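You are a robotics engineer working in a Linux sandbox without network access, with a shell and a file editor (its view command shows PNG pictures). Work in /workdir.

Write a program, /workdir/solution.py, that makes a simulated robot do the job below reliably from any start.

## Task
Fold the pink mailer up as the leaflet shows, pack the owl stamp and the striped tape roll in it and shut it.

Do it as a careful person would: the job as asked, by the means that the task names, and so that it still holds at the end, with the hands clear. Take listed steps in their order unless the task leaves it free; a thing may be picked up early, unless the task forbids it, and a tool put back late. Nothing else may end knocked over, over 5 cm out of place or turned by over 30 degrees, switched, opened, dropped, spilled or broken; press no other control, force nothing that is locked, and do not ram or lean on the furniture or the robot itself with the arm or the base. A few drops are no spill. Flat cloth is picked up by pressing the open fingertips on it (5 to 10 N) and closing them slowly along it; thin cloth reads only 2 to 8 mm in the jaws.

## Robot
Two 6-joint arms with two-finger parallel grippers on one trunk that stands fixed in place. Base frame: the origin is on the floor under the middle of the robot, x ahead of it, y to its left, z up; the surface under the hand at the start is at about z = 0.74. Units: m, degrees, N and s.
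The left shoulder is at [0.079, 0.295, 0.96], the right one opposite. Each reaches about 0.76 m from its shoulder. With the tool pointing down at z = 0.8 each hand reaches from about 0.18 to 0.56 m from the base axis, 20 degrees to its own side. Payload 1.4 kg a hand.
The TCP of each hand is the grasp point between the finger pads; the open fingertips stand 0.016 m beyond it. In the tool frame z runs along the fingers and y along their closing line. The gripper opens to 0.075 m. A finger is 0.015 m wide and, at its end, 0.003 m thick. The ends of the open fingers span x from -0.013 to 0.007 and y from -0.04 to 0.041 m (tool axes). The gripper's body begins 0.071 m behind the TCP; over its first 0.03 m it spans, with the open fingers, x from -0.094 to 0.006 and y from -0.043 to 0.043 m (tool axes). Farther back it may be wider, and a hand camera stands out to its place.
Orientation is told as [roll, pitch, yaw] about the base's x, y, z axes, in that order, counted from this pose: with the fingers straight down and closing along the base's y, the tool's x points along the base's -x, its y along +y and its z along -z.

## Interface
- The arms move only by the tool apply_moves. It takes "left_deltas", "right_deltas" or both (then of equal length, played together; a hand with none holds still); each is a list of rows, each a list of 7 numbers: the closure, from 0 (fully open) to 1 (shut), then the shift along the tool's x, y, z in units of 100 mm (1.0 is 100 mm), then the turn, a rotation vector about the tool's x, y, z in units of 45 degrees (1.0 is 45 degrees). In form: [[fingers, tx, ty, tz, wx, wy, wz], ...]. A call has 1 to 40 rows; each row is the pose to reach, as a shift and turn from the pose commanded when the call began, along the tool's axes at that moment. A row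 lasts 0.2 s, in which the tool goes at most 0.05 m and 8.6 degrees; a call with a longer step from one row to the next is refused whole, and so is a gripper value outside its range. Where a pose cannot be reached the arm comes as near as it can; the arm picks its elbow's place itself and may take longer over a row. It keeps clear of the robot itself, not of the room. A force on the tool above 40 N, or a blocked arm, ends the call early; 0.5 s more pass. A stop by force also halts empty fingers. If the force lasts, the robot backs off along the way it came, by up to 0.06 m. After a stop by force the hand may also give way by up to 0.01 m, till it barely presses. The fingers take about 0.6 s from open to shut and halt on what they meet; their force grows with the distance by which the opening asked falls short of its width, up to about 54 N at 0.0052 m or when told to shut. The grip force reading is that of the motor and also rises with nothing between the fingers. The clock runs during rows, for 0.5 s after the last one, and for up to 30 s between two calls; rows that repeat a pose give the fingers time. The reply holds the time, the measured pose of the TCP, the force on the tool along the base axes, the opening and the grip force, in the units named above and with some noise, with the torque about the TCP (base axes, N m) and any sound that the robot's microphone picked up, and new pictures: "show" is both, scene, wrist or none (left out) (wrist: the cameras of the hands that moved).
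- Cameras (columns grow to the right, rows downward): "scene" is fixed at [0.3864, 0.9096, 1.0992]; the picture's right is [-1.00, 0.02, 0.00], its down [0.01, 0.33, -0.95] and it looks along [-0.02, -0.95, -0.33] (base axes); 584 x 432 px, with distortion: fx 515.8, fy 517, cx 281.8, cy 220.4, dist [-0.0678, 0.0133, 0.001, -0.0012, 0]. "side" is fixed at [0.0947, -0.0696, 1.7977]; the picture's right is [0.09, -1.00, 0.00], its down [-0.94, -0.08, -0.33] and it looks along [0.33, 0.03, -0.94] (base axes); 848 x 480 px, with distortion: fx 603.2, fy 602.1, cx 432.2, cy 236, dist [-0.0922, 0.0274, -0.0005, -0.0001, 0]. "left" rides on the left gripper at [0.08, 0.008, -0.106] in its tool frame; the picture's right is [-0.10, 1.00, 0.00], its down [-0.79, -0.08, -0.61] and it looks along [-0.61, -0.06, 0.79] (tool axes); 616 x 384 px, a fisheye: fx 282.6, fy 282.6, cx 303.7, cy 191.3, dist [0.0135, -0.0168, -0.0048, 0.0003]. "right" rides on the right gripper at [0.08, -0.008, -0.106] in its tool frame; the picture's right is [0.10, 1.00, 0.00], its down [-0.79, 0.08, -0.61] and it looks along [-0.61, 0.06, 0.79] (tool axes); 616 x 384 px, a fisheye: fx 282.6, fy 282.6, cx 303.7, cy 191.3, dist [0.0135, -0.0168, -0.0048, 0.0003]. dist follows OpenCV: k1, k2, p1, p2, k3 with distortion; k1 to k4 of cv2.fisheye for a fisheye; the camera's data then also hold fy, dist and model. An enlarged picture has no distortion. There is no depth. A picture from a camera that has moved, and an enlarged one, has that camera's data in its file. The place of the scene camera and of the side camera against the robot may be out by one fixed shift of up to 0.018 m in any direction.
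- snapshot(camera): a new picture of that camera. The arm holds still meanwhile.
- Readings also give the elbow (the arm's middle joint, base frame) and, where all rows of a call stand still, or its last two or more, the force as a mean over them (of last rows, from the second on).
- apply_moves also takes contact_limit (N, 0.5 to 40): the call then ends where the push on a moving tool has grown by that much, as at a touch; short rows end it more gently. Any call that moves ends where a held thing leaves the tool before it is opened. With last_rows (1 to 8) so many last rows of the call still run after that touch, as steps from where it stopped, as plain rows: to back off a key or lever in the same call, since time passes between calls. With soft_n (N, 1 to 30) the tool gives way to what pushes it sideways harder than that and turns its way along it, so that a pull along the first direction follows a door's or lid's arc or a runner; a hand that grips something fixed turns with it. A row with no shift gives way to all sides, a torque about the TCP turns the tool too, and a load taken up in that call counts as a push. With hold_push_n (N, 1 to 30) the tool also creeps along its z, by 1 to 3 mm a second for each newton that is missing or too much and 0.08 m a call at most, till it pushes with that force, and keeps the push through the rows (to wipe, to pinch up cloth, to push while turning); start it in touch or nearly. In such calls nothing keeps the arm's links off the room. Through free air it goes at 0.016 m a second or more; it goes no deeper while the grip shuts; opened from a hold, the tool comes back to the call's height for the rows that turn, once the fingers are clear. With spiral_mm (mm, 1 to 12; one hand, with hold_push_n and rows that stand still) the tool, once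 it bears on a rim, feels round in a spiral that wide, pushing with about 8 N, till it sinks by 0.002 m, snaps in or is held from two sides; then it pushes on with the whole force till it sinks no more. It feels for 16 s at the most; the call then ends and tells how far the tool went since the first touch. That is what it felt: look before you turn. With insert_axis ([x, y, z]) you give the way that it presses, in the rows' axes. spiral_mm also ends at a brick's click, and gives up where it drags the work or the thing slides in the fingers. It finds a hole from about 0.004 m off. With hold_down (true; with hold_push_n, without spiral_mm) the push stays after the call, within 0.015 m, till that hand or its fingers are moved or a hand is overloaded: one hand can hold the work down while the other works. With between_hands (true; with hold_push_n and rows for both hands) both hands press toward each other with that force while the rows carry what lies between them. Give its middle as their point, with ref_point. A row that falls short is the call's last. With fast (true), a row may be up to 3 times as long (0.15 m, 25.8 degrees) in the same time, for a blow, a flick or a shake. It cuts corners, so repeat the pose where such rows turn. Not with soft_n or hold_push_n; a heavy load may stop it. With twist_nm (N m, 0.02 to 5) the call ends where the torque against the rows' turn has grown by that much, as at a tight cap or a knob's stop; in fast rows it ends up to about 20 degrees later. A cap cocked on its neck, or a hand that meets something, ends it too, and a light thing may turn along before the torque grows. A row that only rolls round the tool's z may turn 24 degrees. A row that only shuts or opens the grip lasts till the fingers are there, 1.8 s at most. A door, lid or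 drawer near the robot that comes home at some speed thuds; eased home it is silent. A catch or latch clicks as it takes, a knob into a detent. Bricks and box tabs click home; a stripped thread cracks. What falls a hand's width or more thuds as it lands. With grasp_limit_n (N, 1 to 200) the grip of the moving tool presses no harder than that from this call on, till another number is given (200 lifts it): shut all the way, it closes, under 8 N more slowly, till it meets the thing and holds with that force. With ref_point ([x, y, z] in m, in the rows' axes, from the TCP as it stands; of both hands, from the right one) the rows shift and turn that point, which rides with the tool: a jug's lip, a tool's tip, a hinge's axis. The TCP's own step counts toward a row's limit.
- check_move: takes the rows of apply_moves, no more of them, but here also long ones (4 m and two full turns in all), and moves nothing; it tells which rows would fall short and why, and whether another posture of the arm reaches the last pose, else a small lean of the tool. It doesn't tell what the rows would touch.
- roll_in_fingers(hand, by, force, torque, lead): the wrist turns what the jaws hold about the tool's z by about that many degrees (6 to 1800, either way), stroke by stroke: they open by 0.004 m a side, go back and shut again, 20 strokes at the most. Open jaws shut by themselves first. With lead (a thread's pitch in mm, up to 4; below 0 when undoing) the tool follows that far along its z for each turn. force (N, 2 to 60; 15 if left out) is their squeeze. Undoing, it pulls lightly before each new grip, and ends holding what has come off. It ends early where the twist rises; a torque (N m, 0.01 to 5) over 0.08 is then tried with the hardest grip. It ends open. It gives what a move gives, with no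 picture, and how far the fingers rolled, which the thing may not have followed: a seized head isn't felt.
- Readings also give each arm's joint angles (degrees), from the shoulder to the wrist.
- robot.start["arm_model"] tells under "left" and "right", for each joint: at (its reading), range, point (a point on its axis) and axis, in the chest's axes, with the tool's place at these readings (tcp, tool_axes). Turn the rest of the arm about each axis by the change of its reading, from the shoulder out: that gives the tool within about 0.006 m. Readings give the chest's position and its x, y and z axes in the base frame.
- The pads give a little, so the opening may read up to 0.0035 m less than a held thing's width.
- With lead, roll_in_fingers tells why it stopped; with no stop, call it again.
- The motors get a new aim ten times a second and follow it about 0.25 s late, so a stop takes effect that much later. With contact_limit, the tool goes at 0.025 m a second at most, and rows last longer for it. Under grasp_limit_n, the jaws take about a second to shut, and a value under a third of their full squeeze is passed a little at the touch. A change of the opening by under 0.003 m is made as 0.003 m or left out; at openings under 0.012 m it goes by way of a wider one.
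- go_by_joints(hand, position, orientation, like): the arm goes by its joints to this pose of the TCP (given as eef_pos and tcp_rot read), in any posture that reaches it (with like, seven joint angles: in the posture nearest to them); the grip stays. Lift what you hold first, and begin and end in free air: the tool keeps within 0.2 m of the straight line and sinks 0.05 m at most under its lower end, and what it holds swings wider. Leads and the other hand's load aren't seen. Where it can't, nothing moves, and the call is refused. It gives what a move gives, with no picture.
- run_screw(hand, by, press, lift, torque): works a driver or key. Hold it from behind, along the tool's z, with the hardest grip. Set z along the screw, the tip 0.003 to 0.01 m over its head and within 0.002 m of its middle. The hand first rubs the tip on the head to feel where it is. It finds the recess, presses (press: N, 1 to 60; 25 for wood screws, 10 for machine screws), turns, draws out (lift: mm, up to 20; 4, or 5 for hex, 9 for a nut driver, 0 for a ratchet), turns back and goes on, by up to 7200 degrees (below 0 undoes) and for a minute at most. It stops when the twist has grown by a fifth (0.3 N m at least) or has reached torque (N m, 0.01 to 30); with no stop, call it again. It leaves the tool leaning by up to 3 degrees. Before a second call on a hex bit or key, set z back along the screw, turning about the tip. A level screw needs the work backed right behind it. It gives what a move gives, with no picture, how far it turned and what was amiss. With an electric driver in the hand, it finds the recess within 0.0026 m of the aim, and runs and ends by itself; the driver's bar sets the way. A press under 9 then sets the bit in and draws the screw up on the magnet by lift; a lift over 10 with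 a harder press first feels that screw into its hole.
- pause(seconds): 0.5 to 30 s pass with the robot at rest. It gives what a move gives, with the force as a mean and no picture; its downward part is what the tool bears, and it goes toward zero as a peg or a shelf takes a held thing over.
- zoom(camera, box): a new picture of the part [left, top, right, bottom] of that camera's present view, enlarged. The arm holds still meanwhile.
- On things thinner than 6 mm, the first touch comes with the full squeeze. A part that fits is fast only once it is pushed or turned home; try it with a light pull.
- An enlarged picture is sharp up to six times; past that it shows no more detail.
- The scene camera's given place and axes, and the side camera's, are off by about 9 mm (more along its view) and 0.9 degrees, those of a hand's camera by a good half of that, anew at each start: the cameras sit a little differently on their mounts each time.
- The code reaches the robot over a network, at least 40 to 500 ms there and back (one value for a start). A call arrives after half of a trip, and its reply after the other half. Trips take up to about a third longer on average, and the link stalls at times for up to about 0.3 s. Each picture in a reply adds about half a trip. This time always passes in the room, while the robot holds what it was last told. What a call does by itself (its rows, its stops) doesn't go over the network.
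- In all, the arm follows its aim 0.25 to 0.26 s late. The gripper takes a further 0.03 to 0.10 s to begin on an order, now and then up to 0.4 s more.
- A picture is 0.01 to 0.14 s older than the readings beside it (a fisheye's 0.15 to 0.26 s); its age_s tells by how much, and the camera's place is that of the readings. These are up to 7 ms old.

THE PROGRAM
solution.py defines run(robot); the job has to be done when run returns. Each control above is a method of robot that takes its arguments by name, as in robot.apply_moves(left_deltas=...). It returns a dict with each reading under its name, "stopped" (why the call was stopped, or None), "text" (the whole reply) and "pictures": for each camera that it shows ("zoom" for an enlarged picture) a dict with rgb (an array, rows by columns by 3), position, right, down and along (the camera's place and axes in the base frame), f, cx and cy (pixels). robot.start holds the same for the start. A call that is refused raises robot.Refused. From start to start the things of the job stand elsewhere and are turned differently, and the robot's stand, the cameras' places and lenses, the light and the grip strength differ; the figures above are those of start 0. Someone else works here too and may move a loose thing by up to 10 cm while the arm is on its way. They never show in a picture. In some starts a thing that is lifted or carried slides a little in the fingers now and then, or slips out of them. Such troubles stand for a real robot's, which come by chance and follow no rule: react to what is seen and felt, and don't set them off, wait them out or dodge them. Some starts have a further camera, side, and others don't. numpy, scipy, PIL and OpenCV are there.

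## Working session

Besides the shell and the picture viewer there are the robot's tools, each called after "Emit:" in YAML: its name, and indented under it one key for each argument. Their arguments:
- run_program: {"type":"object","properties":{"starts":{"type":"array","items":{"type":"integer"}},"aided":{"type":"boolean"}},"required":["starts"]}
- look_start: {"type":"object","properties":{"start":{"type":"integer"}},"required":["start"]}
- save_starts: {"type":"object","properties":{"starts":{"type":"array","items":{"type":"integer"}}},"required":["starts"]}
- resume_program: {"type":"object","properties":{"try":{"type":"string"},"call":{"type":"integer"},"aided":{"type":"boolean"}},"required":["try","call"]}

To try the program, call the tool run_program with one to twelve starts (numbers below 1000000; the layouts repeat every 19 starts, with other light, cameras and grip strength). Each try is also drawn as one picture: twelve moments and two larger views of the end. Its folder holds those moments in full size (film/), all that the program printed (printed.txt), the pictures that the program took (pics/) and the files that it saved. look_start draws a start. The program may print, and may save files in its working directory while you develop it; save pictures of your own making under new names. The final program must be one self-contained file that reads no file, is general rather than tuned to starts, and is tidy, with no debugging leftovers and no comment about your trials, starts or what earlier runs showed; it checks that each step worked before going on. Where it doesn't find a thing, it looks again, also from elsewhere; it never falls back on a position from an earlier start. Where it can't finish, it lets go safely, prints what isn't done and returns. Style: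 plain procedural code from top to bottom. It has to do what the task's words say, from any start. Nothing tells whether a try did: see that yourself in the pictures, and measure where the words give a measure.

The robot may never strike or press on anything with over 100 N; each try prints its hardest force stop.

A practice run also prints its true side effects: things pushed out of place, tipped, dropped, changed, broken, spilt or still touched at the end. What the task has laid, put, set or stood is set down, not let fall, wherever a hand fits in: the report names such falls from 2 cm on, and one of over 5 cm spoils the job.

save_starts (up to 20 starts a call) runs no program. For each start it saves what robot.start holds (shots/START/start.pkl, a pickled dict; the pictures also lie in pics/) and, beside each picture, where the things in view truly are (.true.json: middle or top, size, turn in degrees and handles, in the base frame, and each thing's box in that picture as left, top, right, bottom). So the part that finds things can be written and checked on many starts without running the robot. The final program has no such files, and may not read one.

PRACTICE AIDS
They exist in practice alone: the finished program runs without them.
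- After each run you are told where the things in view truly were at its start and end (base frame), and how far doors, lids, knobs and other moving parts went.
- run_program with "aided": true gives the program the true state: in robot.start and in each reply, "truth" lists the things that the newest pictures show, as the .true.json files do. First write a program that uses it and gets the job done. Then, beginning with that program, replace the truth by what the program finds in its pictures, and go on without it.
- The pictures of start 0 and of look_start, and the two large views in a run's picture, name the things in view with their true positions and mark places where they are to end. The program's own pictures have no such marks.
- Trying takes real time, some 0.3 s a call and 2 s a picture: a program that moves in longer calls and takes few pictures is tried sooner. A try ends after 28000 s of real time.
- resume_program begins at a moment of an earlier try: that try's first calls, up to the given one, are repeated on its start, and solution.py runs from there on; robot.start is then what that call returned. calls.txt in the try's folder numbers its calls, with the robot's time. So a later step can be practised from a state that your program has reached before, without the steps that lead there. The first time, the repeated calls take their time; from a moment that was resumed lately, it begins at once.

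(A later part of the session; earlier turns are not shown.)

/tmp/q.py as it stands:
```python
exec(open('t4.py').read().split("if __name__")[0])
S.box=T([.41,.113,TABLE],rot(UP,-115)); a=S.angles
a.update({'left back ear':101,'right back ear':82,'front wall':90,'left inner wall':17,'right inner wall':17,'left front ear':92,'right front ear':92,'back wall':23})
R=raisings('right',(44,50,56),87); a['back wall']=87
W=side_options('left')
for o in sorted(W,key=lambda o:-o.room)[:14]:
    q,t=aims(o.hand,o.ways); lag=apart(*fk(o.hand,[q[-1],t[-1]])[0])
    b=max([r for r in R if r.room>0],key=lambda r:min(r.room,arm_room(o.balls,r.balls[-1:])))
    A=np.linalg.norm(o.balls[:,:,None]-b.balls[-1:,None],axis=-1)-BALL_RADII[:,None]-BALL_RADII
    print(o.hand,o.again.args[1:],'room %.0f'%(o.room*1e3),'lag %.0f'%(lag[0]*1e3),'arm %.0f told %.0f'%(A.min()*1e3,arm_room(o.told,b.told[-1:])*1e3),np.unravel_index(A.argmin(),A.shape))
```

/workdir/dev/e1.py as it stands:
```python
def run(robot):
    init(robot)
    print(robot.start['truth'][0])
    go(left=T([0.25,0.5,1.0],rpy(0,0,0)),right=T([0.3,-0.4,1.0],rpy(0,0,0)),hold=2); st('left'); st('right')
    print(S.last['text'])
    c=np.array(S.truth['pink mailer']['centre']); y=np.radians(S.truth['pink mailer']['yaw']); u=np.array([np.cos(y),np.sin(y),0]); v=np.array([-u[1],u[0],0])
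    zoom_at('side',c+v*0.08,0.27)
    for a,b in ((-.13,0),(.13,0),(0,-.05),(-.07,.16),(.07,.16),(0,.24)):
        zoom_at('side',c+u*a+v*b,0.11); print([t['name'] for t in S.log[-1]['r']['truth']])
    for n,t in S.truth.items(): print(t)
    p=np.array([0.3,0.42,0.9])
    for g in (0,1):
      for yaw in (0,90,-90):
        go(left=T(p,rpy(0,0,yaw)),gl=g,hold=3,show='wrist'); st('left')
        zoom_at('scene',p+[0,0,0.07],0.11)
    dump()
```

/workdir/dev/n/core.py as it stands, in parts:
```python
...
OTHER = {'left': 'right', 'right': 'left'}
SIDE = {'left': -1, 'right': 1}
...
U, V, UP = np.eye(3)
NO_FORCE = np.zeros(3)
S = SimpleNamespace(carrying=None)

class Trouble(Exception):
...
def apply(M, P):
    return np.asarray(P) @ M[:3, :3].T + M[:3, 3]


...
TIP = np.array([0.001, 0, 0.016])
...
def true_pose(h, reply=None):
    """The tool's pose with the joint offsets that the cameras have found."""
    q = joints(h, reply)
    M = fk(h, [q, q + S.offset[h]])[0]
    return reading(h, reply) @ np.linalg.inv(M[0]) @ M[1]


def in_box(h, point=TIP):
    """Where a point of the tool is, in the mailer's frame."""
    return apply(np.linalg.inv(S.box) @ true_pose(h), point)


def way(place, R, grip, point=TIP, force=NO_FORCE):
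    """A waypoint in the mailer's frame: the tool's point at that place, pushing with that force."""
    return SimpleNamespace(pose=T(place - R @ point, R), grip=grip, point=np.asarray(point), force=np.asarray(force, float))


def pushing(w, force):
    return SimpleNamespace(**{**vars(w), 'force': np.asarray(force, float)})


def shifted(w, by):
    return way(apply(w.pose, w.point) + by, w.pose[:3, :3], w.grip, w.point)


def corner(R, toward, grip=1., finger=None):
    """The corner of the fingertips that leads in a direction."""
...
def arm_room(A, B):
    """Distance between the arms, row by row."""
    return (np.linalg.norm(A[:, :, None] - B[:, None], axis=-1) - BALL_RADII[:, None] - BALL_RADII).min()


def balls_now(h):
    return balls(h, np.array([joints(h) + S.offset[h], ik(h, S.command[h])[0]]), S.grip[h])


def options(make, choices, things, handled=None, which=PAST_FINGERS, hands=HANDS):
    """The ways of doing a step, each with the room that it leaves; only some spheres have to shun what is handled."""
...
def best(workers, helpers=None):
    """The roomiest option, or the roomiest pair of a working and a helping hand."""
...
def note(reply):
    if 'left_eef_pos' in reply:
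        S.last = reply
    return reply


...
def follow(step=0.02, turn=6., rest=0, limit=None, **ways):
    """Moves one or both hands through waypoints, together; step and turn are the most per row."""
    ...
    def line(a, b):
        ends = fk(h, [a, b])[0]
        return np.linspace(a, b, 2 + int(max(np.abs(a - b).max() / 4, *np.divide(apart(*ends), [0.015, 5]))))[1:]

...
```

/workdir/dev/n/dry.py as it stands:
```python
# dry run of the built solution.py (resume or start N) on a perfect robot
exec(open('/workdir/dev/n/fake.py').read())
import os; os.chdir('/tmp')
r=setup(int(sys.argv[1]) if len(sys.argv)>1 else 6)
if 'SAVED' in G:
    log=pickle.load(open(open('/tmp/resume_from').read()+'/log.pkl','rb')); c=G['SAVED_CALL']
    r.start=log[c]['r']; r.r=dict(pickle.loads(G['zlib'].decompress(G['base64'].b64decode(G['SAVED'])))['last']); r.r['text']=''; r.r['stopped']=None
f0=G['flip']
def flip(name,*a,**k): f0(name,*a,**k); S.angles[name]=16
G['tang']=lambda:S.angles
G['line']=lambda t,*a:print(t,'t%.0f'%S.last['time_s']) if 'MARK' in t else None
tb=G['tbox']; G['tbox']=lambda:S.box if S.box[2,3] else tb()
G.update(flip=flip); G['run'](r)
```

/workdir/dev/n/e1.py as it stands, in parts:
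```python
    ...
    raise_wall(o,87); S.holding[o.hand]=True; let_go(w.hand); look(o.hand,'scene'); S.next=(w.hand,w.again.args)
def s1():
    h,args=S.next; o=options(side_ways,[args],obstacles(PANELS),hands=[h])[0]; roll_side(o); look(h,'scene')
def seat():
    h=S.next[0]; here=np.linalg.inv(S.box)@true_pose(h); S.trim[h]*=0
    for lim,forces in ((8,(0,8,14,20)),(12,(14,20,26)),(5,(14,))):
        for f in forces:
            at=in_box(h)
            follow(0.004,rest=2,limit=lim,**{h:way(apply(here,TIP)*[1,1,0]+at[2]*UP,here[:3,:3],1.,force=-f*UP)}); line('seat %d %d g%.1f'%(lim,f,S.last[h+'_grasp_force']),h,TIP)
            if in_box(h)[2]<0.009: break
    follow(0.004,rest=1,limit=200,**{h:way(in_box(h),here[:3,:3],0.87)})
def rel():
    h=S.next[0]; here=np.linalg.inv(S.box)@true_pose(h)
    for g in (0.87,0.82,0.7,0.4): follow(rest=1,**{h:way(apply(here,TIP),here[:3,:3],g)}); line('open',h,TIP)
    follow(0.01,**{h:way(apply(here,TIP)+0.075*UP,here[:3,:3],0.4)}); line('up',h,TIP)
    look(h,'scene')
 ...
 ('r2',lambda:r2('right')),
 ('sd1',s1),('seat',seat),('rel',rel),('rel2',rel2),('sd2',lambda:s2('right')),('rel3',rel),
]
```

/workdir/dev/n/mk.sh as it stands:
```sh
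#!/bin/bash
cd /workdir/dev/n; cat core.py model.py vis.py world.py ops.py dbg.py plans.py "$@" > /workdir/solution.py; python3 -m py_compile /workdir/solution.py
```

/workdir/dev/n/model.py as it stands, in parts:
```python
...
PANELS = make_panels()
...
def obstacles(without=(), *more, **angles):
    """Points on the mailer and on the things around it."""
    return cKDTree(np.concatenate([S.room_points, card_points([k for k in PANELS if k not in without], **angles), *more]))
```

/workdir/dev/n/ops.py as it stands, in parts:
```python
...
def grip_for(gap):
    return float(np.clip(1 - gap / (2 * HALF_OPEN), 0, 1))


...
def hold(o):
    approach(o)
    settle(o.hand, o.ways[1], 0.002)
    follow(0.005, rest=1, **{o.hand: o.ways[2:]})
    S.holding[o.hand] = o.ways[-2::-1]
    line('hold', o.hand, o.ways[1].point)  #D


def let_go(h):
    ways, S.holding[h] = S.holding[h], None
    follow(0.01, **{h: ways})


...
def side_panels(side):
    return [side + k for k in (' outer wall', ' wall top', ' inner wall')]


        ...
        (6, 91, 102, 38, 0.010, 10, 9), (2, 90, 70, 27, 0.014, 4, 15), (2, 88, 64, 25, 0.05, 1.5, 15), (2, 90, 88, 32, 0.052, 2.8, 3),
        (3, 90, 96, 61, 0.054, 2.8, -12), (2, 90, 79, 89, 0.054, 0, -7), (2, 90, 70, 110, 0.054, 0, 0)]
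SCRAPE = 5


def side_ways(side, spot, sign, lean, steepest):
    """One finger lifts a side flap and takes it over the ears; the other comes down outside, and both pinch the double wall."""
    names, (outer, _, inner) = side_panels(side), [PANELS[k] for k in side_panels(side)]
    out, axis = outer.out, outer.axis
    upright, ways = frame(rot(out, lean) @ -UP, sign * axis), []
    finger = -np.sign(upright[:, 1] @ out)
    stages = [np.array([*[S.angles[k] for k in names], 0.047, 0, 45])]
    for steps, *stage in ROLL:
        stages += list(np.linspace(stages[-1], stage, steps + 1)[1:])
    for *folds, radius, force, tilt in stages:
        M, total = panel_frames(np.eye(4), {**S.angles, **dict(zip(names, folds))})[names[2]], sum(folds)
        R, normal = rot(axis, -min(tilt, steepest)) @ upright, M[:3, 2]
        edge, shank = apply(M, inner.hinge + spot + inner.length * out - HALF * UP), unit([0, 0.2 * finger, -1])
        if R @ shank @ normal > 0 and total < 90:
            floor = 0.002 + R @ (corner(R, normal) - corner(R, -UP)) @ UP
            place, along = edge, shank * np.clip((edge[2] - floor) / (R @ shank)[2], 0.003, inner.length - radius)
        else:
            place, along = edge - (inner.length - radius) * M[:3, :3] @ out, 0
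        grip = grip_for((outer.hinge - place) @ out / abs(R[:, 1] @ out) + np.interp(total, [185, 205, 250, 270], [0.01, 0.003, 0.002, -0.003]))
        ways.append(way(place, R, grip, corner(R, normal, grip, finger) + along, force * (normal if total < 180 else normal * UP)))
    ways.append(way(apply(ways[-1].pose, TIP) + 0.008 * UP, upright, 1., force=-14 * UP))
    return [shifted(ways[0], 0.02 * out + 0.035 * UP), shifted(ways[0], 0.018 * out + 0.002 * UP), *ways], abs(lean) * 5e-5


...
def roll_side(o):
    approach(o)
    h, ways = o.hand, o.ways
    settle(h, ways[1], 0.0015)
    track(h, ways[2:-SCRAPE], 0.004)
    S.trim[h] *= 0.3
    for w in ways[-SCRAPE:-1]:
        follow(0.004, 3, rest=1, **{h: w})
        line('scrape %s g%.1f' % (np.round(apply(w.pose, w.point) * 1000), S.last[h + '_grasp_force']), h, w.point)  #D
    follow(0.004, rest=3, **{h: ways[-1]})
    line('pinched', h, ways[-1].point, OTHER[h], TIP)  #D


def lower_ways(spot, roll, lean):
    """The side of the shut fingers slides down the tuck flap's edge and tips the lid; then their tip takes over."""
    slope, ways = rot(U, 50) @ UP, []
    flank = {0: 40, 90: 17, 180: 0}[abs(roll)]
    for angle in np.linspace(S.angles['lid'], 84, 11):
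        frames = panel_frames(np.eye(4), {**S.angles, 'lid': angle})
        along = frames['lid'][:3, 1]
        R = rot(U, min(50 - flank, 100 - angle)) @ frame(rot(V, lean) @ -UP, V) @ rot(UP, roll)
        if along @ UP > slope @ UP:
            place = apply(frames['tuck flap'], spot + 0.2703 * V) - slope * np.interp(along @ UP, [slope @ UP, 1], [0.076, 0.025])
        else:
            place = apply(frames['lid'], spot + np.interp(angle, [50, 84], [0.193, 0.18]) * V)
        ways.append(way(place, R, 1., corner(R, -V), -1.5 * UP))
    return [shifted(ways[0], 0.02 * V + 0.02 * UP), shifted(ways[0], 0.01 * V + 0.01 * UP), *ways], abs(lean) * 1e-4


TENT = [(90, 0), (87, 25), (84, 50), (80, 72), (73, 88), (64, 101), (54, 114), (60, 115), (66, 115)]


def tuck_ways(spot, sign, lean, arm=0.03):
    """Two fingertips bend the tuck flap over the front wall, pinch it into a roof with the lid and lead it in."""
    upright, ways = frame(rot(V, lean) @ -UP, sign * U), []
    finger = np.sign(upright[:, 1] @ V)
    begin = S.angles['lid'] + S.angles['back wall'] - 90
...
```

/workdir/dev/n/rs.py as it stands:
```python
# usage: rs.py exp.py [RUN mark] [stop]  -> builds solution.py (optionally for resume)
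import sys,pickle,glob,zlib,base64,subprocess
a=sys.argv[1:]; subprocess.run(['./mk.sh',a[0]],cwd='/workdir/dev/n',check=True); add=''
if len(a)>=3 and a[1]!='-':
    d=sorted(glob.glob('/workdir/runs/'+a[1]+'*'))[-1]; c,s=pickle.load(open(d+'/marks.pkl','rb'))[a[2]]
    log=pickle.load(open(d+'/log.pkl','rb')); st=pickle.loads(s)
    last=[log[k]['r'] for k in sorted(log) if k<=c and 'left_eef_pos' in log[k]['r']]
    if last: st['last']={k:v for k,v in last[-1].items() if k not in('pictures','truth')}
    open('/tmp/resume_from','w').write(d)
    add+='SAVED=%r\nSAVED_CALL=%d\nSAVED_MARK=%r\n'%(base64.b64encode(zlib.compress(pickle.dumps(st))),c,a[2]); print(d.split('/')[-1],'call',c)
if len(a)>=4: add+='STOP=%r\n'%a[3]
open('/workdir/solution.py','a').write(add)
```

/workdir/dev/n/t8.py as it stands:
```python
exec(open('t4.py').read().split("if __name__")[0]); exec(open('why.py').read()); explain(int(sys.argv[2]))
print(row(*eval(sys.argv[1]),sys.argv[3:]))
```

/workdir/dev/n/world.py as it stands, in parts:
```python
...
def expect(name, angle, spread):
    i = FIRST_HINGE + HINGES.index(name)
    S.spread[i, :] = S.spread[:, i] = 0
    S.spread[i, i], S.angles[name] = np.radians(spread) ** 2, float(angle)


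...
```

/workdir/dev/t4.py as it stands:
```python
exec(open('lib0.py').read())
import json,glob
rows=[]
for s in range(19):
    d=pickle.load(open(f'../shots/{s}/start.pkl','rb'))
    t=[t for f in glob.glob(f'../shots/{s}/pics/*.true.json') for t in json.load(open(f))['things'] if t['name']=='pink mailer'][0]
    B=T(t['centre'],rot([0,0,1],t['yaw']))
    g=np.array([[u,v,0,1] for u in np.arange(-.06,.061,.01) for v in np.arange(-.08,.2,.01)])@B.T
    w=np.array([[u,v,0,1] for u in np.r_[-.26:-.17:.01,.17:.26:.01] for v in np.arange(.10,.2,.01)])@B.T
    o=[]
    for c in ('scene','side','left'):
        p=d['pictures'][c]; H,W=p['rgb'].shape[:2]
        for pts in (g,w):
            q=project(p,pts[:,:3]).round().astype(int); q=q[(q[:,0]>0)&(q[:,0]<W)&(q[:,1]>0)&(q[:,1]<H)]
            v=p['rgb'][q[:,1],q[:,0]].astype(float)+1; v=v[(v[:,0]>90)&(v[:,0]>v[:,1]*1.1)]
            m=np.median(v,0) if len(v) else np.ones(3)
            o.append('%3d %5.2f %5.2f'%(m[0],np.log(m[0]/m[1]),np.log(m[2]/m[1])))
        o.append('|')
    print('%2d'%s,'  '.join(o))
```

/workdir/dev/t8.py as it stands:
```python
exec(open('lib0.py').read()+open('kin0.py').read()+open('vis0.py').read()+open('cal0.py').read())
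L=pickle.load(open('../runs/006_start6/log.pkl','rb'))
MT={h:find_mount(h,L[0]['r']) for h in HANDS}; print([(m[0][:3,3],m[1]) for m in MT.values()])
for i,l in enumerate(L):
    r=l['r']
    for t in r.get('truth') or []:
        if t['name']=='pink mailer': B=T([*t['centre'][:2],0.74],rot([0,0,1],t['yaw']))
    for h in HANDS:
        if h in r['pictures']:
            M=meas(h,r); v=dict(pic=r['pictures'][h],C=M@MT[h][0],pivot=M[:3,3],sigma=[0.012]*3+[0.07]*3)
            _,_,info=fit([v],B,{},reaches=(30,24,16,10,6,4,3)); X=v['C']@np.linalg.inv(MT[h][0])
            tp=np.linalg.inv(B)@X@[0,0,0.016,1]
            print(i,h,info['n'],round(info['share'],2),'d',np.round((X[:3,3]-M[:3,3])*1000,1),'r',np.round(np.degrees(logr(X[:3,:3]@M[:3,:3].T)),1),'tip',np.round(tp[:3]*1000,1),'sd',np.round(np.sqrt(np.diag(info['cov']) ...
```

```bash
cd /workdir/dev/n; python3 - <<'E'
s=open('ops.py').read()
s=s.replace("(3, 90, 96, 61, 0.054, 2.8, -12), (2, 90, 79, 89, 0.054, 0, -7)","(3, 90, 96, 61, 0.054, 2.8, -6), (2, 90, 79, 89, 0.054, 0, -3)")
open('ops.py','w').write(s)
E
python3 rs.py e1.py; python3 /tmp/q.py | head -8;  python3 t8.py "(.41,.113,-115)" 5 ls1 | grep -A10 side_ways
```

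```text
left (array([0, 0, 0]), -1, -30, 30) room 11 lag 74 arm 21 told 36 (np.int64(30), np.int64(35), np.int64(33))
left (array([0, 0, 0]), -1, -30, 45) room 11 lag 74 arm 21 told 36 (np.int64(30), np.int64(35), np.int64(33))
left (array([-0, -0.014, -0]), -1, -30, 30) room 10 lag 72 arm 23 told 35 (np.int64(30), np.int64(33), np.int64(33))
left (array([-0, -0.014, -0]), -1, -30, 45) room 10 lag 72 arm 23 told 35 (np.int64(30), np.int64(33), np.int64(33))
left (array([-0, -0.028, -0]), -1, -20, 30) room 5 lag 53 arm 22 told 37 (np.int64(30), np.int64(35), np.int64(33))
left (array([-0, -0.028, -0]), -1, -20, 45) room 5 lag 53 arm 22 told 37 (np.int64(30), np.int64(35), np.int64(33))
left (array([-0, -0.014, -0]), -1, -20, 30) room 3 lag 55 arm 21 told 39 (np.int64(30), np.int64(35), np.int64(33))
left (array([-0, -0.014, -0]), -1, -20, 45) room 3 lag 55 arm 21 told 39 (np.int64(30), np.int64(35), np.int64(33))
  # side_ways
      l  [-0 -0.014 -0]  -1  -30  30  |  13 thing:f8@34  35 table:f4@2  76 J5@4=48
      l  [-0 -0.014 -0]  -1  -30  45  |  13 thing:f8@34  27 table:f4@2  53 J5@4=37
      l  [0 0 0]  -1  -30  30  |  11 thing:f7@29  35 table:f4@2  77 J5@4=48
      l  [0 0 0]  -1  -30  45  |  11 thing:f7@29  27 table:f4@2  53 J5@4=37
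      l  [-0 -0.028 -0]  -1  -20  30  |  11 thing:f4@34  37 table:f4@2  61 J4@0=57
      r  [0 0.014 0]  1  -30  30  |  -763 J3@0=-365  -72 beam:up2@23  -68 table:up0@13
      r  [0 0 0]  1  -30  30  |  -763 J3@0=-366  -72 beam:up2@23  -68 table:up0@13
      r  [-0 -0.014 -0]  1  -30  30  |  -765 J3@0=-366  -71 beam:up2@23  -69 table:up0@13
      r  [-0 -0.028 -0]  1  -30  30  |  -767 J3@0=-367  -71 beam:fore4@21  -69 table:up0@13
      r  [-0 -0.014 -0]  1  -20  30  |  -794 J3@0=-381  -72 beam:up2@17  -64 table:up0@14
```

```bash
cd /workdir/dev/n; python3 - <<'E'
s=open('ops.py').read()
s=s.replace("""        follow(0.004, 3, rest=1, **{h: w})
""","""        follow(0.004, 3, rest=1, limit=7, **{h: w})
""").replace("""    follow(0.004, rest=3, **{h: ways[-1]})
    line('pinched', h, ways[-1].point, OTHER[h], TIP)  #D""","""    line('pinched', h, ways[-1].point, OTHER[h], TIP)  #D""")
open('ops.py','w').write(s)
s=open('e1.py').read()
a=s.index('def seat'); b=s.index('def rel()')
s=s[:a]+'''def seat():
    h=S.next[0]; here=np.linalg.inv(S.box)@true_pose(h); S.trim[h]*=0
    for lim,forces in ((5,(0,6,10,13,15.5)),(9,(15.5,))):
        for f in forces:
            at=in_box(h)
            follow(0.004,rest=2,limit=lim,**{h:way(apply(here,TIP)*[1,1,0]+at[2]*UP,here[:3,:3],1.,force=-f*UP)}); line('seat %d %d g%.1f'%(lim,f,S.last[h+'_grasp_force']),h,TIP)
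            if in_box(h)[2]<0.007: break
    follow(0.01,**{h:way(in_box(h),here[:3,:3],1.)})
    follow(0.004,rest=1,limit=200,**{h:way(in_box(h),here[:3,:3],0.82)})
'''+s[b:]
s=s.replace("for g in (0.87,0.82,0.7,0.4)","for g in (0.7,)").replace("here[:3,:3],0.4)}); line('up'","here[:3,:3],0.7)}); line('up'")
s=s.replace("def s1():\n    h,args=S.next; o=options(side_ways,[args],obstacles(PANELS),hands=[h])[0]; roll_side(o)","def s1():\n    h,args=S.next; o=options(side_ways,[('left',-0.014*V,-1,-25,30)],obstacles(PANELS),hands=[h])[0]; roll_side(o)")
open('e1.py','w').write(s)
E
python3 rs.py e1.py 033 r2 rel2 && python3 dry.py | tail -5
```

```text
033_start6 call 267
  go left room 35/16 [-13 56 79 41 52 -30] side_ways left [-0 -0.014 -0] -1 -25 30
== MARK sd1 cpu1 t643
== MARK seat cpu1 t653
== MARK rel cpu1 t656
== MARK rel2 cpu1 t662
```

Emit:
resume_program:
  try: "033_start6"
  call: 267
  aided: true

```text
start 6: the program ran to its end; ended at 694 s after 58 calls; force stops 0; side effects: none; picture: runs/037_start6/film.png
truly, at the start (base frame, m): pink mailer middle [0.419, 0.116, 0.741], turned -105.0 degrees; owl stamp middle [0.41, -0.171, 0.753], turned 165.0 degrees; pink mailer inside top [0.423, 0.115, 0.743], turned -105.0 degrees; striped tape roll middle [0.383, -0.249, 0.753], turned -20.0 degrees; order tray middle [0.397, -0.209, 0.744], turned 160.0 degrees; pink mailer right inner wall middle [0.371, -0.067, 0.741], turned to -0.0 degrees (shut 90.0, open 0.0); pink mailer right wall top middle [0.38, -0.034, 0.741], turned to -0.0 degrees (shut 90.0, open 0.0); pink mailer front wall middle [0.339, 0.137, 0.741], turned to 0.0 degrees (shut 90.0, open 0.0); pink mailer right outer wall middle [0.388, 0.0, 0.741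], turned to -0.0 degrees (shut 90.0, open 0.0); pink mailer right front ear middle [0.313, 0.032, 0.741], turned to -0.0 degrees (shut 90.0, open 0.0); pink mailer left front ear middle [0.367, 0.24, 0.741], turned to -0.0 degrees (shut 90.0, open 0.0); pink mailer right back ear middle [0.471, -0.009, 0.741], turned to 0.0 degrees (shut 90.0, open 0.0); pink mailer left outer wall middle [0.449, 0.232, 0.741], turned to -0.0 degrees (shut 90.0, open 0.0); pink mailer right lid wing middle [0.552, -0.023, 0.741], turned to 0.0 degrees (shut 90.0, open 0.0); pink mailer left wall top middle [0.458, 0.266, 0.741], turned to -0.0 degrees (shut 90.0, open 0.0); pink mailer back wall middle [0.499, 0.095, 0.741], turned to -0.0 degrees (shut 90.0, open 0.0)
truly, at the end (base frame, m): pink mailer middle [0.408, 0.115, 0.741], turned -118.0 degrees; owl stamp middle [0.41, -0.171, 0.753], turned 165.0 degrees; pink mailer inside top [0.412, 0.113, 0.743], turned -118.0 degrees; striped tape roll middle [0.383, -0.249, 0.753], turned -20.0 degrees; pink mailer left wall top middle [0.448, 0.19, 0.806], turned to 69.7 degrees (shut 90.0, open 0.0); pink mailer right front ear middle [0.342, 0.052, 0.771], turned to 86.4 degrees (shut 90.0, open 0.0); pink mailer right back ear middle [0.397, 0.021, 0.775], turned to 82.6 degrees (shut 90.0, open 0.0); pink mailer right outer wall middle [0.351, 0.009, 0.742], turned to 0.2 degrees (shut 90.0, open 0.0); pink mailer left inner wall middle [0.446, 0.185, 0.776], turned to 106.5 degrees (shut 90.0, open 0.0); pink mailer left outer wall middle [0.45, 0.193, 0.773], turned to 89.7 degrees (shut 90.0, open 0.0); pink mailer left front ear middle [0.423, 0.203, 0.771], turned to 89.5 degrees (shut 90.0, open 0.0); pink mailer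 right wall top middle [0.335, -0.022, 0.742], turned to -0.5 degrees (shut 90.0, open 0.0); pink mailer left back ear middle [0.478, 0.173, 0.775], turned to 89.8 degrees (shut 90.0, open 0.0); pink mailer right lid wing middle [0.424, -0.007, 0.852], turned to 0.2 degrees (shut 90.0, open 0.0); pink mailer left lid wing middle [0.518, 0.169, 0.853], turned to 1.1 degrees (shut 90.0, open 0.0); pink mailer right inner wall middle [0.32, -0.051, 0.75], turned to 16.6 degrees (shut 90.0, open 0.0)
truly, parts that move: pink mailer right inner wall turns from 90 (shut) to 0 (open) degrees: -0 at the start, -0 to 16.6 on the way, 16.6 at the end; pink mailer right wall top turns from 90 (shut) to 0 (open) degrees: -0 at the start, -0.5 to -0 on the way, -0.5 at the end; pink mailer front wall turns from 90 (shut) to 0 (open) degrees: 0 at the start, 0 to 92.3 on the way, 91.1 at the end; pink mailer right outer wall turns from 90 (shut) to 0 (open) degrees: -0 at the start, -0 to 3.5 on the way, 0.2 at the end; pink mailer right front ear turns from 90 (shut) to 0 (open) degrees: -0 at the start, -0 to 90.9 on the way, 86.4 at the end; pink mailer left front ear turns from 90 (shut) to 0 (open) degrees: -0 at the start, -0 to 95.7 on the way, 89.5 at the end; pink mailer right back ear turns from 90 (shut) to 0 (open) degrees: 0 at the start, 0 to 82.6 on the way, 82.6 at the end; pink mailer left outer wall turns from 90 (shut) to 0 (open) degrees: -0 at the start, -0.3 to 90.6 on the way, 89.7 at the end
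t [-42 -14 30] t652 l[-40.5 -12.8 32.1] F[-0.3 -0.2 -2] o48.3 box 411,113,-114,0 lbe=95.3 low=90.4 lwt=92.5 liw=35.2
301 t [-50 -14 21] t654 l[-49.5 -13.3 24.4] F[-0.3 0.3 -3] o41.6 box 411,113,-114,0 lbe=94.7 lwt=98.4 liw=42.4
302 t [-59 -14 15] t656 l[-61.7 -12.5 19.4] F[-0.1 1 -4.8] o29.2 box 411,113,-114,0 lbe=93.6 liw=60.2
303 scrape [-64 -14 14] g3.2 t658 l[-64.3 -11.4 18.8] F[-0.2 1 -4.2] o26.7 box 411,112,-114,0 lfe=93.9 lwt=94.4 liw=66.1
304 scrape [-69 -14 13] g3.9 t659 l[-68.5 -10.9 19] F[-0.2 1.2 -4.3] o25.8 box 411,112,-114,0 lfe=93.4
305 scrape [-75 -14 13] g3.4 t661 l[-72.7 -9.5 19.5] F[-0.4 1.2 -4.6] o25.1 box 411,112,-114,0 lfe=92.9 lbe=91.6 low=89.7 lwt=96.3 liw=64.5
306 scrape [-81 -14 13] g4.8 t663 l[-76.8 -6.2 20.9] F[-0.8 0.8 -4.6] o23.9 box 411,112,-114,0 lfe=89.8 lbe=89.9 low=89.1 lwt=96.9
306 pinched t663 l[-79.2 -6.2 20.9] F[-0.8 0.8 -4.6] o23.9 r[96.6 29 25.4] F[0.5 0.4 -8.9] o2.1 box 411,112,-114,0
308 see left,scene 0.68  t663 box 411,112,-114,0
308 == MARK sd1 cpu1 t663 box 411,112,-114,0 fw=91.1 bw=87.3 lfe=89.8 lbe=89.9 low=89.1 lwt=96.9 liw=64.5 llw=1.2 rfe=90.8 rbe=75 riw=16.6
309 seat 5 0 g4.0 t666 l[-75.4 -3.9 22.7] F[-0.2 0 -0.1] o23.9 box 411,112,-114,0
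310 seat 5 6 g4.0 t668 l[-75.6 -5.3 22.3] F[-0.1 -0.4 -5.9] o23.7 box 411,112,-114,0
311 seat 5 10 g4.2 t671 l[-75.6 -6 21.4] F[-0.2 -0.7 -9.7] o23.9 box 411,112,-114,0
312 seat 5 13 g4.8 t673 l[-75.1 -6.7 19.8] F[-0.2 -0.9 -12.5] o24.2 box 411,112,-114,0 liw=65.1
313 seat 5 15 g7.3 t674 l[-75.6 -8 17.9] F[-0.1 -1 -15.2] o24.4 box 411,112,-114,0 lwt=96.2
314 seat 9 15 g6.9 t676 l[-75.6 -7.8 17.7] F[-0.1 -0.7 -16.3] o24.4 box 411,112,-114,0 liw=65.8
   MSG 316 ['stopped in row 3 (left hand): the held thing left the tool; the commanded pose is now the measured one']
317 == MARK seat cpu1 t682 box 412,110,-114,0 fw=91.1 bw=87.5 lfe=89.5 lbe=89.8 low=89.8 lwt=69.8 liw=107.2 llw=1.2 rfe=90.7 rbe=75.5 riw=16.6
318 open t683 l[-78.1 -5.7 19.6] F[-0.1 0.1 -0.1] o22.8 box 412,110,-114,0
319 up t686 l[-79.3 -6.8 91.1] F[0 -0.4 1.6] o22.8 box 412,110,-114,0
321 see left,scene 0.72  t686 box 412,110,-114,0
321 == MARK rel cpu1 t686 box 412,110,-114,0 fw=91.1 bw=87.5 lfe=89.5 lbe=89.8 low=89.7 lwt=69.8 liw=106.8 llw=1.2 rfe=90.7 rbe=75.5 riw=16.6
   box moved [-2.9 -5.7] 4.0
325 see right,scene 0.66  t693 box 408,115,-118,0 rfe=86.4 rbe=82.6
325 == MARK rel2 cpu1 t693 box 408,115,-118,0 fw=91.1 bw=87.2 lfe=89.5 lbe=89.8 low=89.7 lwt=69.7 liw=106.5 llw=1.1 rfe=86.4 rbe=82.6 riw=16.6
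```

```bash
cd /workdir/dev/n
python3 - <<'E'
s=open('ops.py').read()
s=s.replace("follow(0.004, 3, rest=1, limit=7, **{h: w})","follow(0.004, 3, rest=1, **{h: w})")
open('ops.py','w').write(s)
s=open('e1.py').read()
s=s.replace("((5,(0,6,10,13,15.5)),(9,(15.5,)))","((9,(0,6,10,13,16)),(13,(16,)),(6,(16,)))").replace("('seat',seat),","('seat',None),('seat2',seat),")
open('e1.py','w').write(s)
E
python3 rs.py e1.py 037 seat rel2 && python3 dry.py | tail -5
```

```text
037_start6 call 317
== MARK seat2 cpu1 t696
== MARK rel cpu1 t699
== MARK rel2 cpu1 t704
```

Emit:
resume_program:
  try: "037_start6"
  call: 317
  aided: true

```text
start 6: the program ran to its end; ended at 710 s after 17 calls; force stops 0; side effects: none; picture: runs/038_start6/film.png
truly, at the start (base frame, m): pink mailer middle [0.419, 0.116, 0.741], turned -105.0 degrees; owl stamp middle [0.41, -0.171, 0.753], turned 165.0 degrees; pink mailer inside top [0.423, 0.115, 0.743], turned -105.0 degrees; striped tape roll middle [0.383, -0.249, 0.753], turned -20.0 degrees; order tray middle [0.397, -0.209, 0.744], turned 160.0 degrees; pink mailer right inner wall middle [0.371, -0.067, 0.741], turned to -0.0 degrees (shut 90.0, open 0.0); pink mailer right wall top middle [0.38, -0.034, 0.741], turned to -0.0 degrees (shut 90.0, open 0.0); pink mailer front wall middle [0.339, 0.137, 0.741], turned to 0.0 degrees (shut 90.0, open 0.0); pink mailer right outer wall middle [0.388, 0.0, 0.741], turned to -0.0 degrees (shut 90.0, open 0.0); pink mailer right front ear middle [0.313, 0.032, 0.741], turned to -0.0 degrees (shut 90.0, open 0.0); pink mailer left front ear middle [0.367, 0.24, 0.741], turned to -0.0 degrees (shut 90.0, open 0.0); pink mailer right back ear middle [0.471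, -0.009, 0.741], turned to 0.0 degrees (shut 90.0, open 0.0); pink mailer left outer wall middle [0.449, 0.232, 0.741], turned to -0.0 degrees (shut 90.0, open 0.0); pink mailer right lid wing middle [0.552, -0.023, 0.741], turned to 0.0 degrees (shut 90.0, open 0.0); pink mailer left wall top middle [0.458, 0.266, 0.741], turned to -0.0 degrees (shut 90.0, open 0.0); pink mailer back wall middle [0.499, 0.095, 0.741], turned to -0.0 degrees (shut 90.0, open 0.0)
truly, at the end (base frame, m): pink mailer middle [0.407, 0.116, 0.741], turned -118.0 degrees; owl stamp middle [0.41, -0.171, 0.753], turned 165.0 degrees; pink mailer inside top [0.411, 0.114, 0.743], turned -118.0 degrees; striped tape roll middle [0.383, -0.249, 0.753], turned -20.0 degrees; pink mailer left inner wall middle [0.453, 0.202, 0.809], turned to 59.4 degrees (shut 90.0, open 0.0); pink mailer right front ear middle [0.341, 0.053, 0.772], turned to 85.6 degrees (shut 90.0, open 0.0); pink mailer left wall top middle [0.466, 0.228, 0.794], turned to 48.0 degrees (shut 90.0, open 0.0); pink mailer right outer wall middle [0.351, 0.009, 0.742], turned to 0.3 degrees (shut 90.0, open 0.0); pink mailer left front ear middle [0.421, 0.205, 0.772], turned to 89.5 degrees (shut 90.0, open 0.0); pink mailer right back ear middle [0.417, 0.011, 0.779], turned to 82.5 degrees (shut 90.0, open 0.0); pink mailer right wall top middle [0.335, -0.022, 0.742], turned to -0.5 degrees (shut 90.0, open 0.0); pink mailer left outer wall middle [0.457, 0.211, 0.766], turned to 51.5 degrees (shut 90.0, open 0.0); pink mailer right inner wall middle [0.32, -0.051, 0.75], turned to 16.6 degrees (shut 90.0, open 0.0); pink mailer left back ear middle [0.499, 0.167, 0.779], turned to 81.4 degrees (shut 90.0, open 0.0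); pink mailer front wall middle [0.361, 0.14, 0.773], turned to 88.9 degrees (shut 90.0, open 0.0); pink mailer right lid wing middle [0.477, -0.034, 0.821], turned to 0.2 degrees (shut 90.0, open 0.0)
truly, parts that move: pink mailer right inner wall turns from 90 (shut) to 0 (open) degrees: -0 at the start, -0 to 16.6 on the way, 16.6 at the end; pink mailer right wall top turns from 90 (shut) to 0 (open) degrees: -0 at the start, -0.5 to -0 on the way, -0.5 at the end; pink mailer front wall turns from 90 (shut) to 0 (open) degrees: 0 at the start, 0 to 92.3 on the way, 88.9 at the end; pink mailer right outer wall turns from 90 (shut) to 0 (open) degrees: -0 at the start, -0 to 3.5 on the way, 0.3 at the end; pink mailer right front ear turns from 90 (shut) to 0 (open) degrees: -0 at the start, -0 to 90.9 on the way, 85.6 at the end; pink mailer left front ear turns from 90 (shut) to 0 (open) degrees: -0 at the start, -0 to 95.7 on the way, 89.5 at the end; pink mailer right back ear turns from 90 (shut) to 0 (open) degrees: 0 at the start, 0 to 82.5 on the way, 82.5 at the end; pink mailer left outer wall turns from 90 (shut) to 0 (open) degrees: -0 at the start, -0.3 to 90.6 on the way, 51.5 at the end
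318 seat 9 0 g20.3 t684 l[-80.3 -5 19.8] F[0.2 -0.1 0.2] o8.7 box 412,110,-114,0 fw=91.1 bw=87.5 lfe=89.8 lbe=89.8 low=90.3 lwt=69 liw=111 llw=1.2 rfe=90.7 rbe=75.6 row=0.6 rwt=-0.5 riw=16.6
319 seat 9 6 g20.3 t687 l[-79.8 -6.1 19.3] F[0.2 -0.3 -6] o8.7 box 412,110,-114,0
320 seat 9 10 g20.8 t689 l[-80 -7 19.1] F[0.2 -0.3 -10.5] o8.7 box 412,110,-114,0
321 seat 9 13 g20.0 t691 l[-79.8 -7.8 18.8] F[0.2 -0.5 -13.6] o8.7 box 412,110,-114,0
322 seat 9 16 g20.7 t693 l[-80.3 -9.1 18.2] F[0.3 -0.6 -16.8] o9.0 box 412,110,-114,0 lwt=69.7 liw=110.3
323 seat 13 16 g20.2 t694 l[-80.3 -9.1 18.2] F[0.3 -0.4 -17.3] o9.0 box 412,110,-114,0
324 seat 6 16 g20.4 t695 l[-80.3 -9.1 18.2] F[0.3 -0.3 -17.3] o9.0 box 412,110,-114,0
326 == MARK seat2 cpu1 t699 box 412,110,-114,0 fw=91.1 bw=87.5 lfe=89.5 lbe=89.6 low=89.9 lwt=69.6 liw=109.2 llw=1.2 rfe=90.7 rbe=75.7 riw=16.6
327 open t700 l[-79 -8.2 19] F[-0.1 0.2 -0.1] o23.0 box 412,110,-114,0
328 up t703 l[-79.6 -9.4 91.1] F[-0 -0.3 1.5] o23.0 box 412,110,-114,0
330 see left,scene 0.72  t703 box 412,110,-114,0
330 == MARK rel cpu1 t703 box 412,110,-114,0 fw=91.1 bw=87.6 lfe=89.5 lbe=89.6 low=89.9 lwt=69.5 liw=109 llw=1.1 rfe=90.7 rbe=75.7 riw=16.6
   box moved [-3.4 -7] 4.0
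334 see right,scene 0.59  t709 box 407,116,-118,0 fw=88.9 lbe=81.4 low=51.5 lwt=48 liw=59.4 rfe=85.6 rbe=82.5
334 == MARK rel2 cpu1 t709 box 407,116,-118,0 fw=88.9 bw=87.2 lfe=89.5 lbe=81.4 low=51.5 lwt=48 liw=59.4 llw=1.1 rfe=85.6 rbe=82.5 riw=16.6
```

```bash
cd /workdir/dev/n
python3 - <<'E'
s=open('e1.py').read()
a=s.index('def seat'); b=s.index('def rel()')
s=s[:a]+'''def seat():
    h=S.next[0]; here=np.linalg.inv(S.box)@true_pose(h); S.trim[h]*=0; R=here[:3,:3]; at=in_box(h)
    for gap in (0.0105,0.0098):
        follow(0.006,**{h:[way(at,R,grip_for(0.016)),way(at*[1,1,0]+0.03*UP,R,grip_for(0.016))]})
        follow(0.004,rest=2,**{h:way(at*[1,1,0]+0.03*UP,R,grip_for(gap))}); line('loose g%.1f'%S.last[h+'_grasp_force'],h,TIP)
        for f in (4,8,12,15):
            follow(0.004,rest=1,**{h:way(at*[1,1,0]+0.02*UP,R,grip_for(gap),force=-f*UP)}); line('slide %d g%.1f'%(f,S.last[h+'_grasp_force']),h,TIP)
            if in_box(h)[2]<0.02: break
        follow(0.01,**{h:way(in_box(h),R,grip_for(gap),force=-2*UP)})
        follow(0.004,rest=1,**{h:way(in_box(h),R,grip_for(0.016))}); line('eased',h,TIP)
def top(side):
    for k,a in zip(side_panels(side),(90,75,105)): expect(k,a,2)
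    spots=[(SIDE[side]*0.083*U+v*V+0.064*UP,V,0.75,sign,lean,15) for v in (-.02,0) for sign in (1,-1) for lean in (0,)]
    o=best(options(press_ways,spots,obstacles(side_panels(side)),hands=[S.next[0]])); print(arm_room(o.balls,balls_now(OTHER[o.hand])[:1])); hold(o); let_go(o.hand); line('pressed',o.hand,TIP)
'''+s[b:]
s=s.replace("('rel',rel),","('rel',rel),('top',lambda:top('left')),")
open('e1.py','w').write(s)
E
python3 rs.py e1.py 037 seat rel2 && python3 dry.py | tail -6
```

```text
037_start6 call 317
== MARK seat2 cpu1 t696
== MARK rel cpu1 t700
0.002675115966388364
  go left room 47/47 [10 37 93 50 90 75] press_ways [-0.083 -0.02 0.064] [0 1 0] 0.75 1 0 15
== MARK top cpu1 t712
== MARK rel2 cpu1 t717
```

Emit:
resume_program:
  try: "037_start6"
  call: 317
  aided: true

```text
start 6: the program ran to its end; ended at 737 s after 33 calls; force stops 0; side effects: none; picture: runs/039_start6/film.png
truly, at the start (base frame, m): pink mailer middle [0.419, 0.116, 0.741], turned -105.0 degrees; owl stamp middle [0.41, -0.171, 0.753], turned 165.0 degrees; pink mailer inside top [0.423, 0.115, 0.743], turned -105.0 degrees; striped tape roll middle [0.383, -0.249, 0.753], turned -20.0 degrees; order tray middle [0.397, -0.209, 0.744], turned 160.0 degrees; pink mailer right inner wall middle [0.371, -0.067, 0.741], turned to -0.0 degrees (shut 90.0, open 0.0); pink mailer right wall top middle [0.38, -0.034, 0.741], turned to -0.0 degrees (shut 90.0, open 0.0); pink mailer front wall middle [0.339, 0.137, 0.741], turned to 0.0 degrees (shut 90.0, open 0.0); pink mailer right outer wall middle [0.388, 0.0, 0.741], turned to -0.0 degrees (shut 90.0, open 0.0); pink mailer right front ear middle [0.313, 0.032, 0.741], turned to -0.0 degrees (shut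 90.0, open 0.0); pink mailer left front ear middle [0.367, 0.24, 0.741], turned to -0.0 degrees (shut 90.0, open 0.0); pink mailer right back ear middle [0.471, -0.009, 0.741], turned to 0.0 degrees (shut 90.0, open 0.0); pink mailer left outer wall middle [0.449, 0.232, 0.741], turned to -0.0 degrees (shut 90.0, open 0.0); pink mailer right lid wing middle [0.552, -0.023, 0.741], turned to 0.0 degrees (shut 90.0, open 0.0); pink mailer left wall top middle [0.458, 0.266, 0.741], turned to -0.0 degrees (shut 90.0, open 0.0); pink mailer back wall middle [0.499, 0.095, 0.741], turned to -0.0 degrees (shut 90.0, open 0.0)
truly, at the end (base frame, m): pink mailer middle [0.403, 0.113, 0.741], turned -115.0 degrees; owl stamp middle [0.41, -0.171, 0.753], turned 165.0 degrees; pink mailer inside top [0.407, 0.112, 0.743], turned -115.0 degrees; striped tape roll middle [0.383, -0.249, 0.753], turned -20.0 degrees; pink mailer right front ear middle [0.341, 0.049, 0.771], turned to 90.5 degrees (shut 90.0, open 0.0); pink mailer right back ear middle [0.393, 0.021, 0.773], turned to 82.6 degrees (shut 90.0, open 0.0); pink mailer left wall top middle [0.44, 0.19, 0.804], turned to 90.6 degrees (shut 90.0, open 0.0); pink mailer left lid wing middle [0.498, 0.179, 0.854], turned to 1.1 degrees (shut 90.0, open 0.0); pink mailer right outer wall middle [0.351, 0.005, 0.742], turned to 0.3 degrees (shut 90.0, open 0.0); pink mailer right lid wing middle [0.412, -0.002, 0.854], turned to -1.4 degrees (shut 90.0, open 0.0); pink mailer right wall top middle [0.336, -0.026, 0.742], turned to -0.5 degrees (shut 90.0, open 0.0); pink mailer left inner wall middle [0.438, 0.187, 0.774], turned to 88.7 degrees (shut 90.0, open 0.0); pink mailer left outer wall middle [0.441, 0.193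, 0.773], turned to 89.6 degrees (shut 90.0, open 0.0); pink mailer left back ear middle [0.467, 0.177, 0.773], turned to 89.9 degrees (shut 90.0, open 0.0); pink mailer right inner wall middle [0.322, -0.056, 0.751], turned to 16.6 degrees (shut 90.0, open 0.0); pink mailer lid middle [0.455, 0.089, 0.854], turned to -1.0 degrees (shut 90.0, open 0.0)
truly, parts that move: pink mailer right inner wall turns from 90 (shut) to 0 (open) degrees: -0 at the start, -0 to 16.6 on the way, 16.6 at the end; pink mailer right wall top turns from 90 (shut) to 0 (open) degrees: -0 at the start, -0.5 to -0 on the way, -0.5 at the end; pink mailer front wall turns from 90 (shut) to 0 (open) degrees: 0 at the start, 0 to 91.1 on the way, 91 at the end; pink mailer right outer wall turns from 90 (shut) to 0 (open) degrees: -0 at the start, -0 to 1.4 on the way, 0.3 at the end; pink mailer right front ear turns from 90 (shut) to 0 (open) degrees: -0 at the start, -0 to 90.7 on the way, 90.5 at the end; pink mailer left front ear turns from 90 (shut) to 0 (open) degrees: -0 at the start, -0 to 89.9 on the way, 89.7 at the end; pink mailer right back ear turns from 90 (shut) to 0 (open) degrees: 0 at the start, 0 to 82.6 on the way, 82.6 at the end; pink mailer left outer wall turns from 90 (shut) to 0 (open) degrees: -0 at the start, -0 to 90.3 on the way, 89.6 at the end
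red one']
321 loose g2.9 t688 l[-79.5 -10.8 25.4] F[0.2 0.2 1.4] o10.8 box 410,112,-113,1 fw=91 bw=87.2 lfe=89.5 lbe=89.8 low=89.8 lwt=69.5 liw=108.4 llw=1.2 rfe=90.7 rbe=77.2 row=1.4 rwt=-0.5 riw=16.6
   MSG 322 ['stopped in row 1 (left hand): the held thing left the tool; the commanded pose is now the measured one']
   MSG 323 ['stopped in row 4 (left hand): the held thing left the tool; the commanded pose is now the measured one']
325 slide 4 g3.8 t695 l[-80.1 -10.6 21.1] F[0.1 1.3 -6.7] o10.8 box 411,112,-113,0 rbe=76.2 row=0.9
326 slide 8 g4.4 t697 l[-79.9 -11.2 16.5] F[0.2 -0.4 -7.2] o10.8 box 411,112,-113,0 low=90.3 lwt=69 liw=109.4
   MSG 327 ['stopped in row 1 (left hand): the held thing left the tool; the commanded pose is now the measured one']
330 eased t702 l[-79.4 -15.3 14.1] F[-0.1 0.4 0.3] o14.5 box 410,111,-113,0 lwt=69.5
   MSG 332 ['stopped in row 3 (left hand): the held thing left the tool; the commanded pose is now the measured one']
333 loose g2.2 t708 l[-79.4 -11 25.1] F[0.2 0.2 1.5] o9.4 box 410,111,-113,1 lwt=73.2 liw=107 rbe=77
   MSG 334 ['heard: click']
334 slide 4 g1.9 t710 l[-80.6 -10.4 19.8] F[0.2 0.9 -5.7] o9.4 box 411,111,-113,0 lwt=80.8 liw=99.5 rbe=76.4
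336 eased t712 l[-79.6 -9.8 19] F[-0.3 -0.1 0.1] o15.4 box 411,111,-113,0 low=89.6 liw=98.6
336 == MARK seat2 cpu0 t712 box 411,111,-113,0 fw=91 bw=87.3 lfe=89.7 lbe=89.8 low=89.6 lwt=80.7 liw=98.6 llw=1.1 rfe=90.7 rbe=76.6 riw=16.6
337 open t714 l[-78.7 -9.8 18.9] F[-0.1 -0 0.1] o22.5 box 411,111,-113,0
338 up t716 l[-79.2 -10.7 90.4] F[-0 -0.6 1.9] o22.5 box 411,111,-113,0
340 see left,scene 0.68  t716 box 411,111,-113,0
340 == MARK rel cpu1 t716 box 411,111,-113,0 fw=91 bw=87.3 lfe=89.7 lbe=89.8 low=89.6 lwt=80.7 liw=98.6 llw=1.1 rfe=90.7 rbe=76.5 riw=16.6
0.0020416942501550878
  go left room 44/44 [10 37 93 50 90 75] press_ways [-0.083 -0.02 0.064] [0 1 0] 0.75 1 0 15
342 see left 0.70  t722 box 411,111,-113,0
345 hold t728 l[-83.4 -19.9 62.8] F[0.7 -0.9 -14.8] o18.4 box 411,111,-113,0 lwt=90.6 liw=88.7
346 pressed t730 l[-81.3 -19.7 106.5] F[-0.3 -0.2 1.9] o18.4 box 411,111,-113,0
346 == MARK top cpu1 t730 box 411,111,-113,0 fw=91 bw=87.5 lfe=89.7 lbe=89.8 low=89.6 lwt=90.6 liw=88.7 llw=1.1 rfe=90.7 rbe=76.6 riw=16.6
   box moved [1.3 -8.1] 2.0
350 see right,scene 0.74  t736 box 403,113,-115,0 l=-1 rbe=82.6 rlw=-1.4
350 == MARK rel2 cpu1 t736 box 403,113,-115,0 fw=91 bw=87.5 l=-1 lfe=89.7 lbe=89.9 low=89.6 lwt=90.6 liw=88.7 llw=1.1 rfe=90.5 rbe=82.6 riw=16.6 rlw=-1.4
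```

```bash
cd /workdir/dev/n
python3 - <<'E'
s=open('ops.py').read()
s=s.replace("SCRAPE = 5\n","SCRAPE = 5\nDOUBLE_WALL = (0.0098, 0.0094, 0.0101, 0.009)\n")
s=s.replace("[0.01, 0.003, 0.002, -0.003]))","[0.01, 0.003, 0.002, 0.002]))")
s=s.replace("    ways.append(way(apply(ways[-1].pose, TIP) + 0.008 * UP, upright, 1., force=-14 * UP))\n","    ways[-1].grip = grip_for(DOUBLE_WALL[0])\n    ways.append(pushing(ways[-1], -9 * UP))\n")
a=s.index("    S.trim[h] *= 0.3\n"); b=s.index("def lower_ways")
s=s[:a]+'''    S.trim[h] *= 0.3
    S.clicks = 0
    for w in ways[-SCRAPE:-1]:
        follow(0.004, 3, rest=1, **{h: w})
        line('scrape %s g%.1f' % (np.round(apply(w.pose, w.point) * 1000), S.last[h + '_grasp_force']), h, w.point)  #D
    seat_tab(h, ways[-1].pose[:3, :3])


def seat_tab(h, R):
    """The fingers slide down the loosely pinched double wall till its tab clicks into the slot."""
    S.trim[h] *= 0
    flat, low = in_box(h) * [1, 1, 0], corner(R, -UP)
    for i, gap in enumerate(DOUBLE_WALL):
        if i or in_box(h, low)[2] < 0.014:
            top = way(flat + 0.028 * UP, R, grip_for(0.016))
            follow(0.006, **{h: [way(in_box(h), R, top.grip), top]})
            follow(rest=2, **{h: way(flat + 0.028 * UP, R, grip_for(gap))})
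        begin = in_box(h)[2]
        for force in (4, 7, 10, 13):
            follow(0.004, rest=1, **{h: way(flat + (begin - 0.007) * UP, R, grip_for(gap), force=-force * UP)})
            line('slide %.1f %d g%.1f' % (gap * 1000, force, S.last[h + '_grasp_force']), h, TIP)  #D
            if in_box(h)[2] < begin - 0.007:
                break
        follow(0.01, **{h: way(in_box(h), R, grip_for(gap), force=-2 * UP)})
        if S.clicks:
            break
    free = way(in_box(h), R, grip_for(0.024))
    follow(0.01, **{h: [free, free, shifted(free, 0.075 * UP)]})


'''+s[b:]
open('ops.py','w').write(s)
s=open('core.py').read()
s=s.replace("""        S.last = reply
    return reply""","""        S.last = reply
    S.clicks += 'click' in reply['text']
    return reply""").replace("SimpleNamespace(carrying=None)","SimpleNamespace(carrying=None, clicks=0)")
open('core.py','w').write(s)
E
python3 rs.py e1.py; timeout 570 python3 t4.py "[(x,y,w) for w in (-65,-80,-95) for x in (.34,.38,.42) for y in (.02,.1)]" lr1 lr2 rs1 rr1 rr2 ls1 ls2 rs2 lwi rwi
```

```text
               lr1 lr2 rs1 rr1 rr2 ls1 ls2 rs2 lwi rwi
0.34 0.02  -65  l23 l22  -- l16 l13  --  -- r13 l16  --
0.34 0.10  -65  l23 l17  -- l29 l17  --  -- r 8 l19  --
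0.38 0.02  -65  l33 l22 r13 l16  --  --  -- r13  --  --
0.38 0.10  -65  l33 l20 r13 l16 l13  --  -- r13  --  --
0.42 0.02  -65  l30 l21 r13  --  --  -- l 4 r13  --  --
0.42 0.10  -65  l26 l21 r13  --  --  -- l 4 r13  --  --
0.34 0.02  -80  l33 l14 r 5 r24 r11  --  -- r11 l19 r19
0.34 0.10  -80  l32 l17 r10 l16 l13  --  -- r11 l19 r19
0.38 0.02  -80  l24 l18 r13  --  --  -- l11 r13 l19 r15
0.38 0.10  -80  l24 l21 r13 l16  --  -- l11 r13 l19 r19
0.42 0.02  -80  l24 l14 r13  --  --  -- l13 r13 l19  --
0.42 0.10  -80  l24 l18 r13  --  --  -- l13 r13 l11  --
0.34 0.02  -95  l24 l18 r 2 r24 r16 l 8 l11 r 2 l19 r19
0.34 0.10  -95  l24 l18 r 2 r24 l13 l 9 l 9 r 2 l15 r19
0.38 0.02  -95  l24  --  -- r24 r18 l13 l13 r13 l19 r19
0.38 0.10  -95  l24 l18 r13 r24  --  -- l13 r13 l15 r19
0.42 0.02  -95   --  --  -- r23  --  -- l13 r13 l 8 r19
0.42 0.10  -95  l13  --  --  --  --  -- l13 r13  -- r19
```

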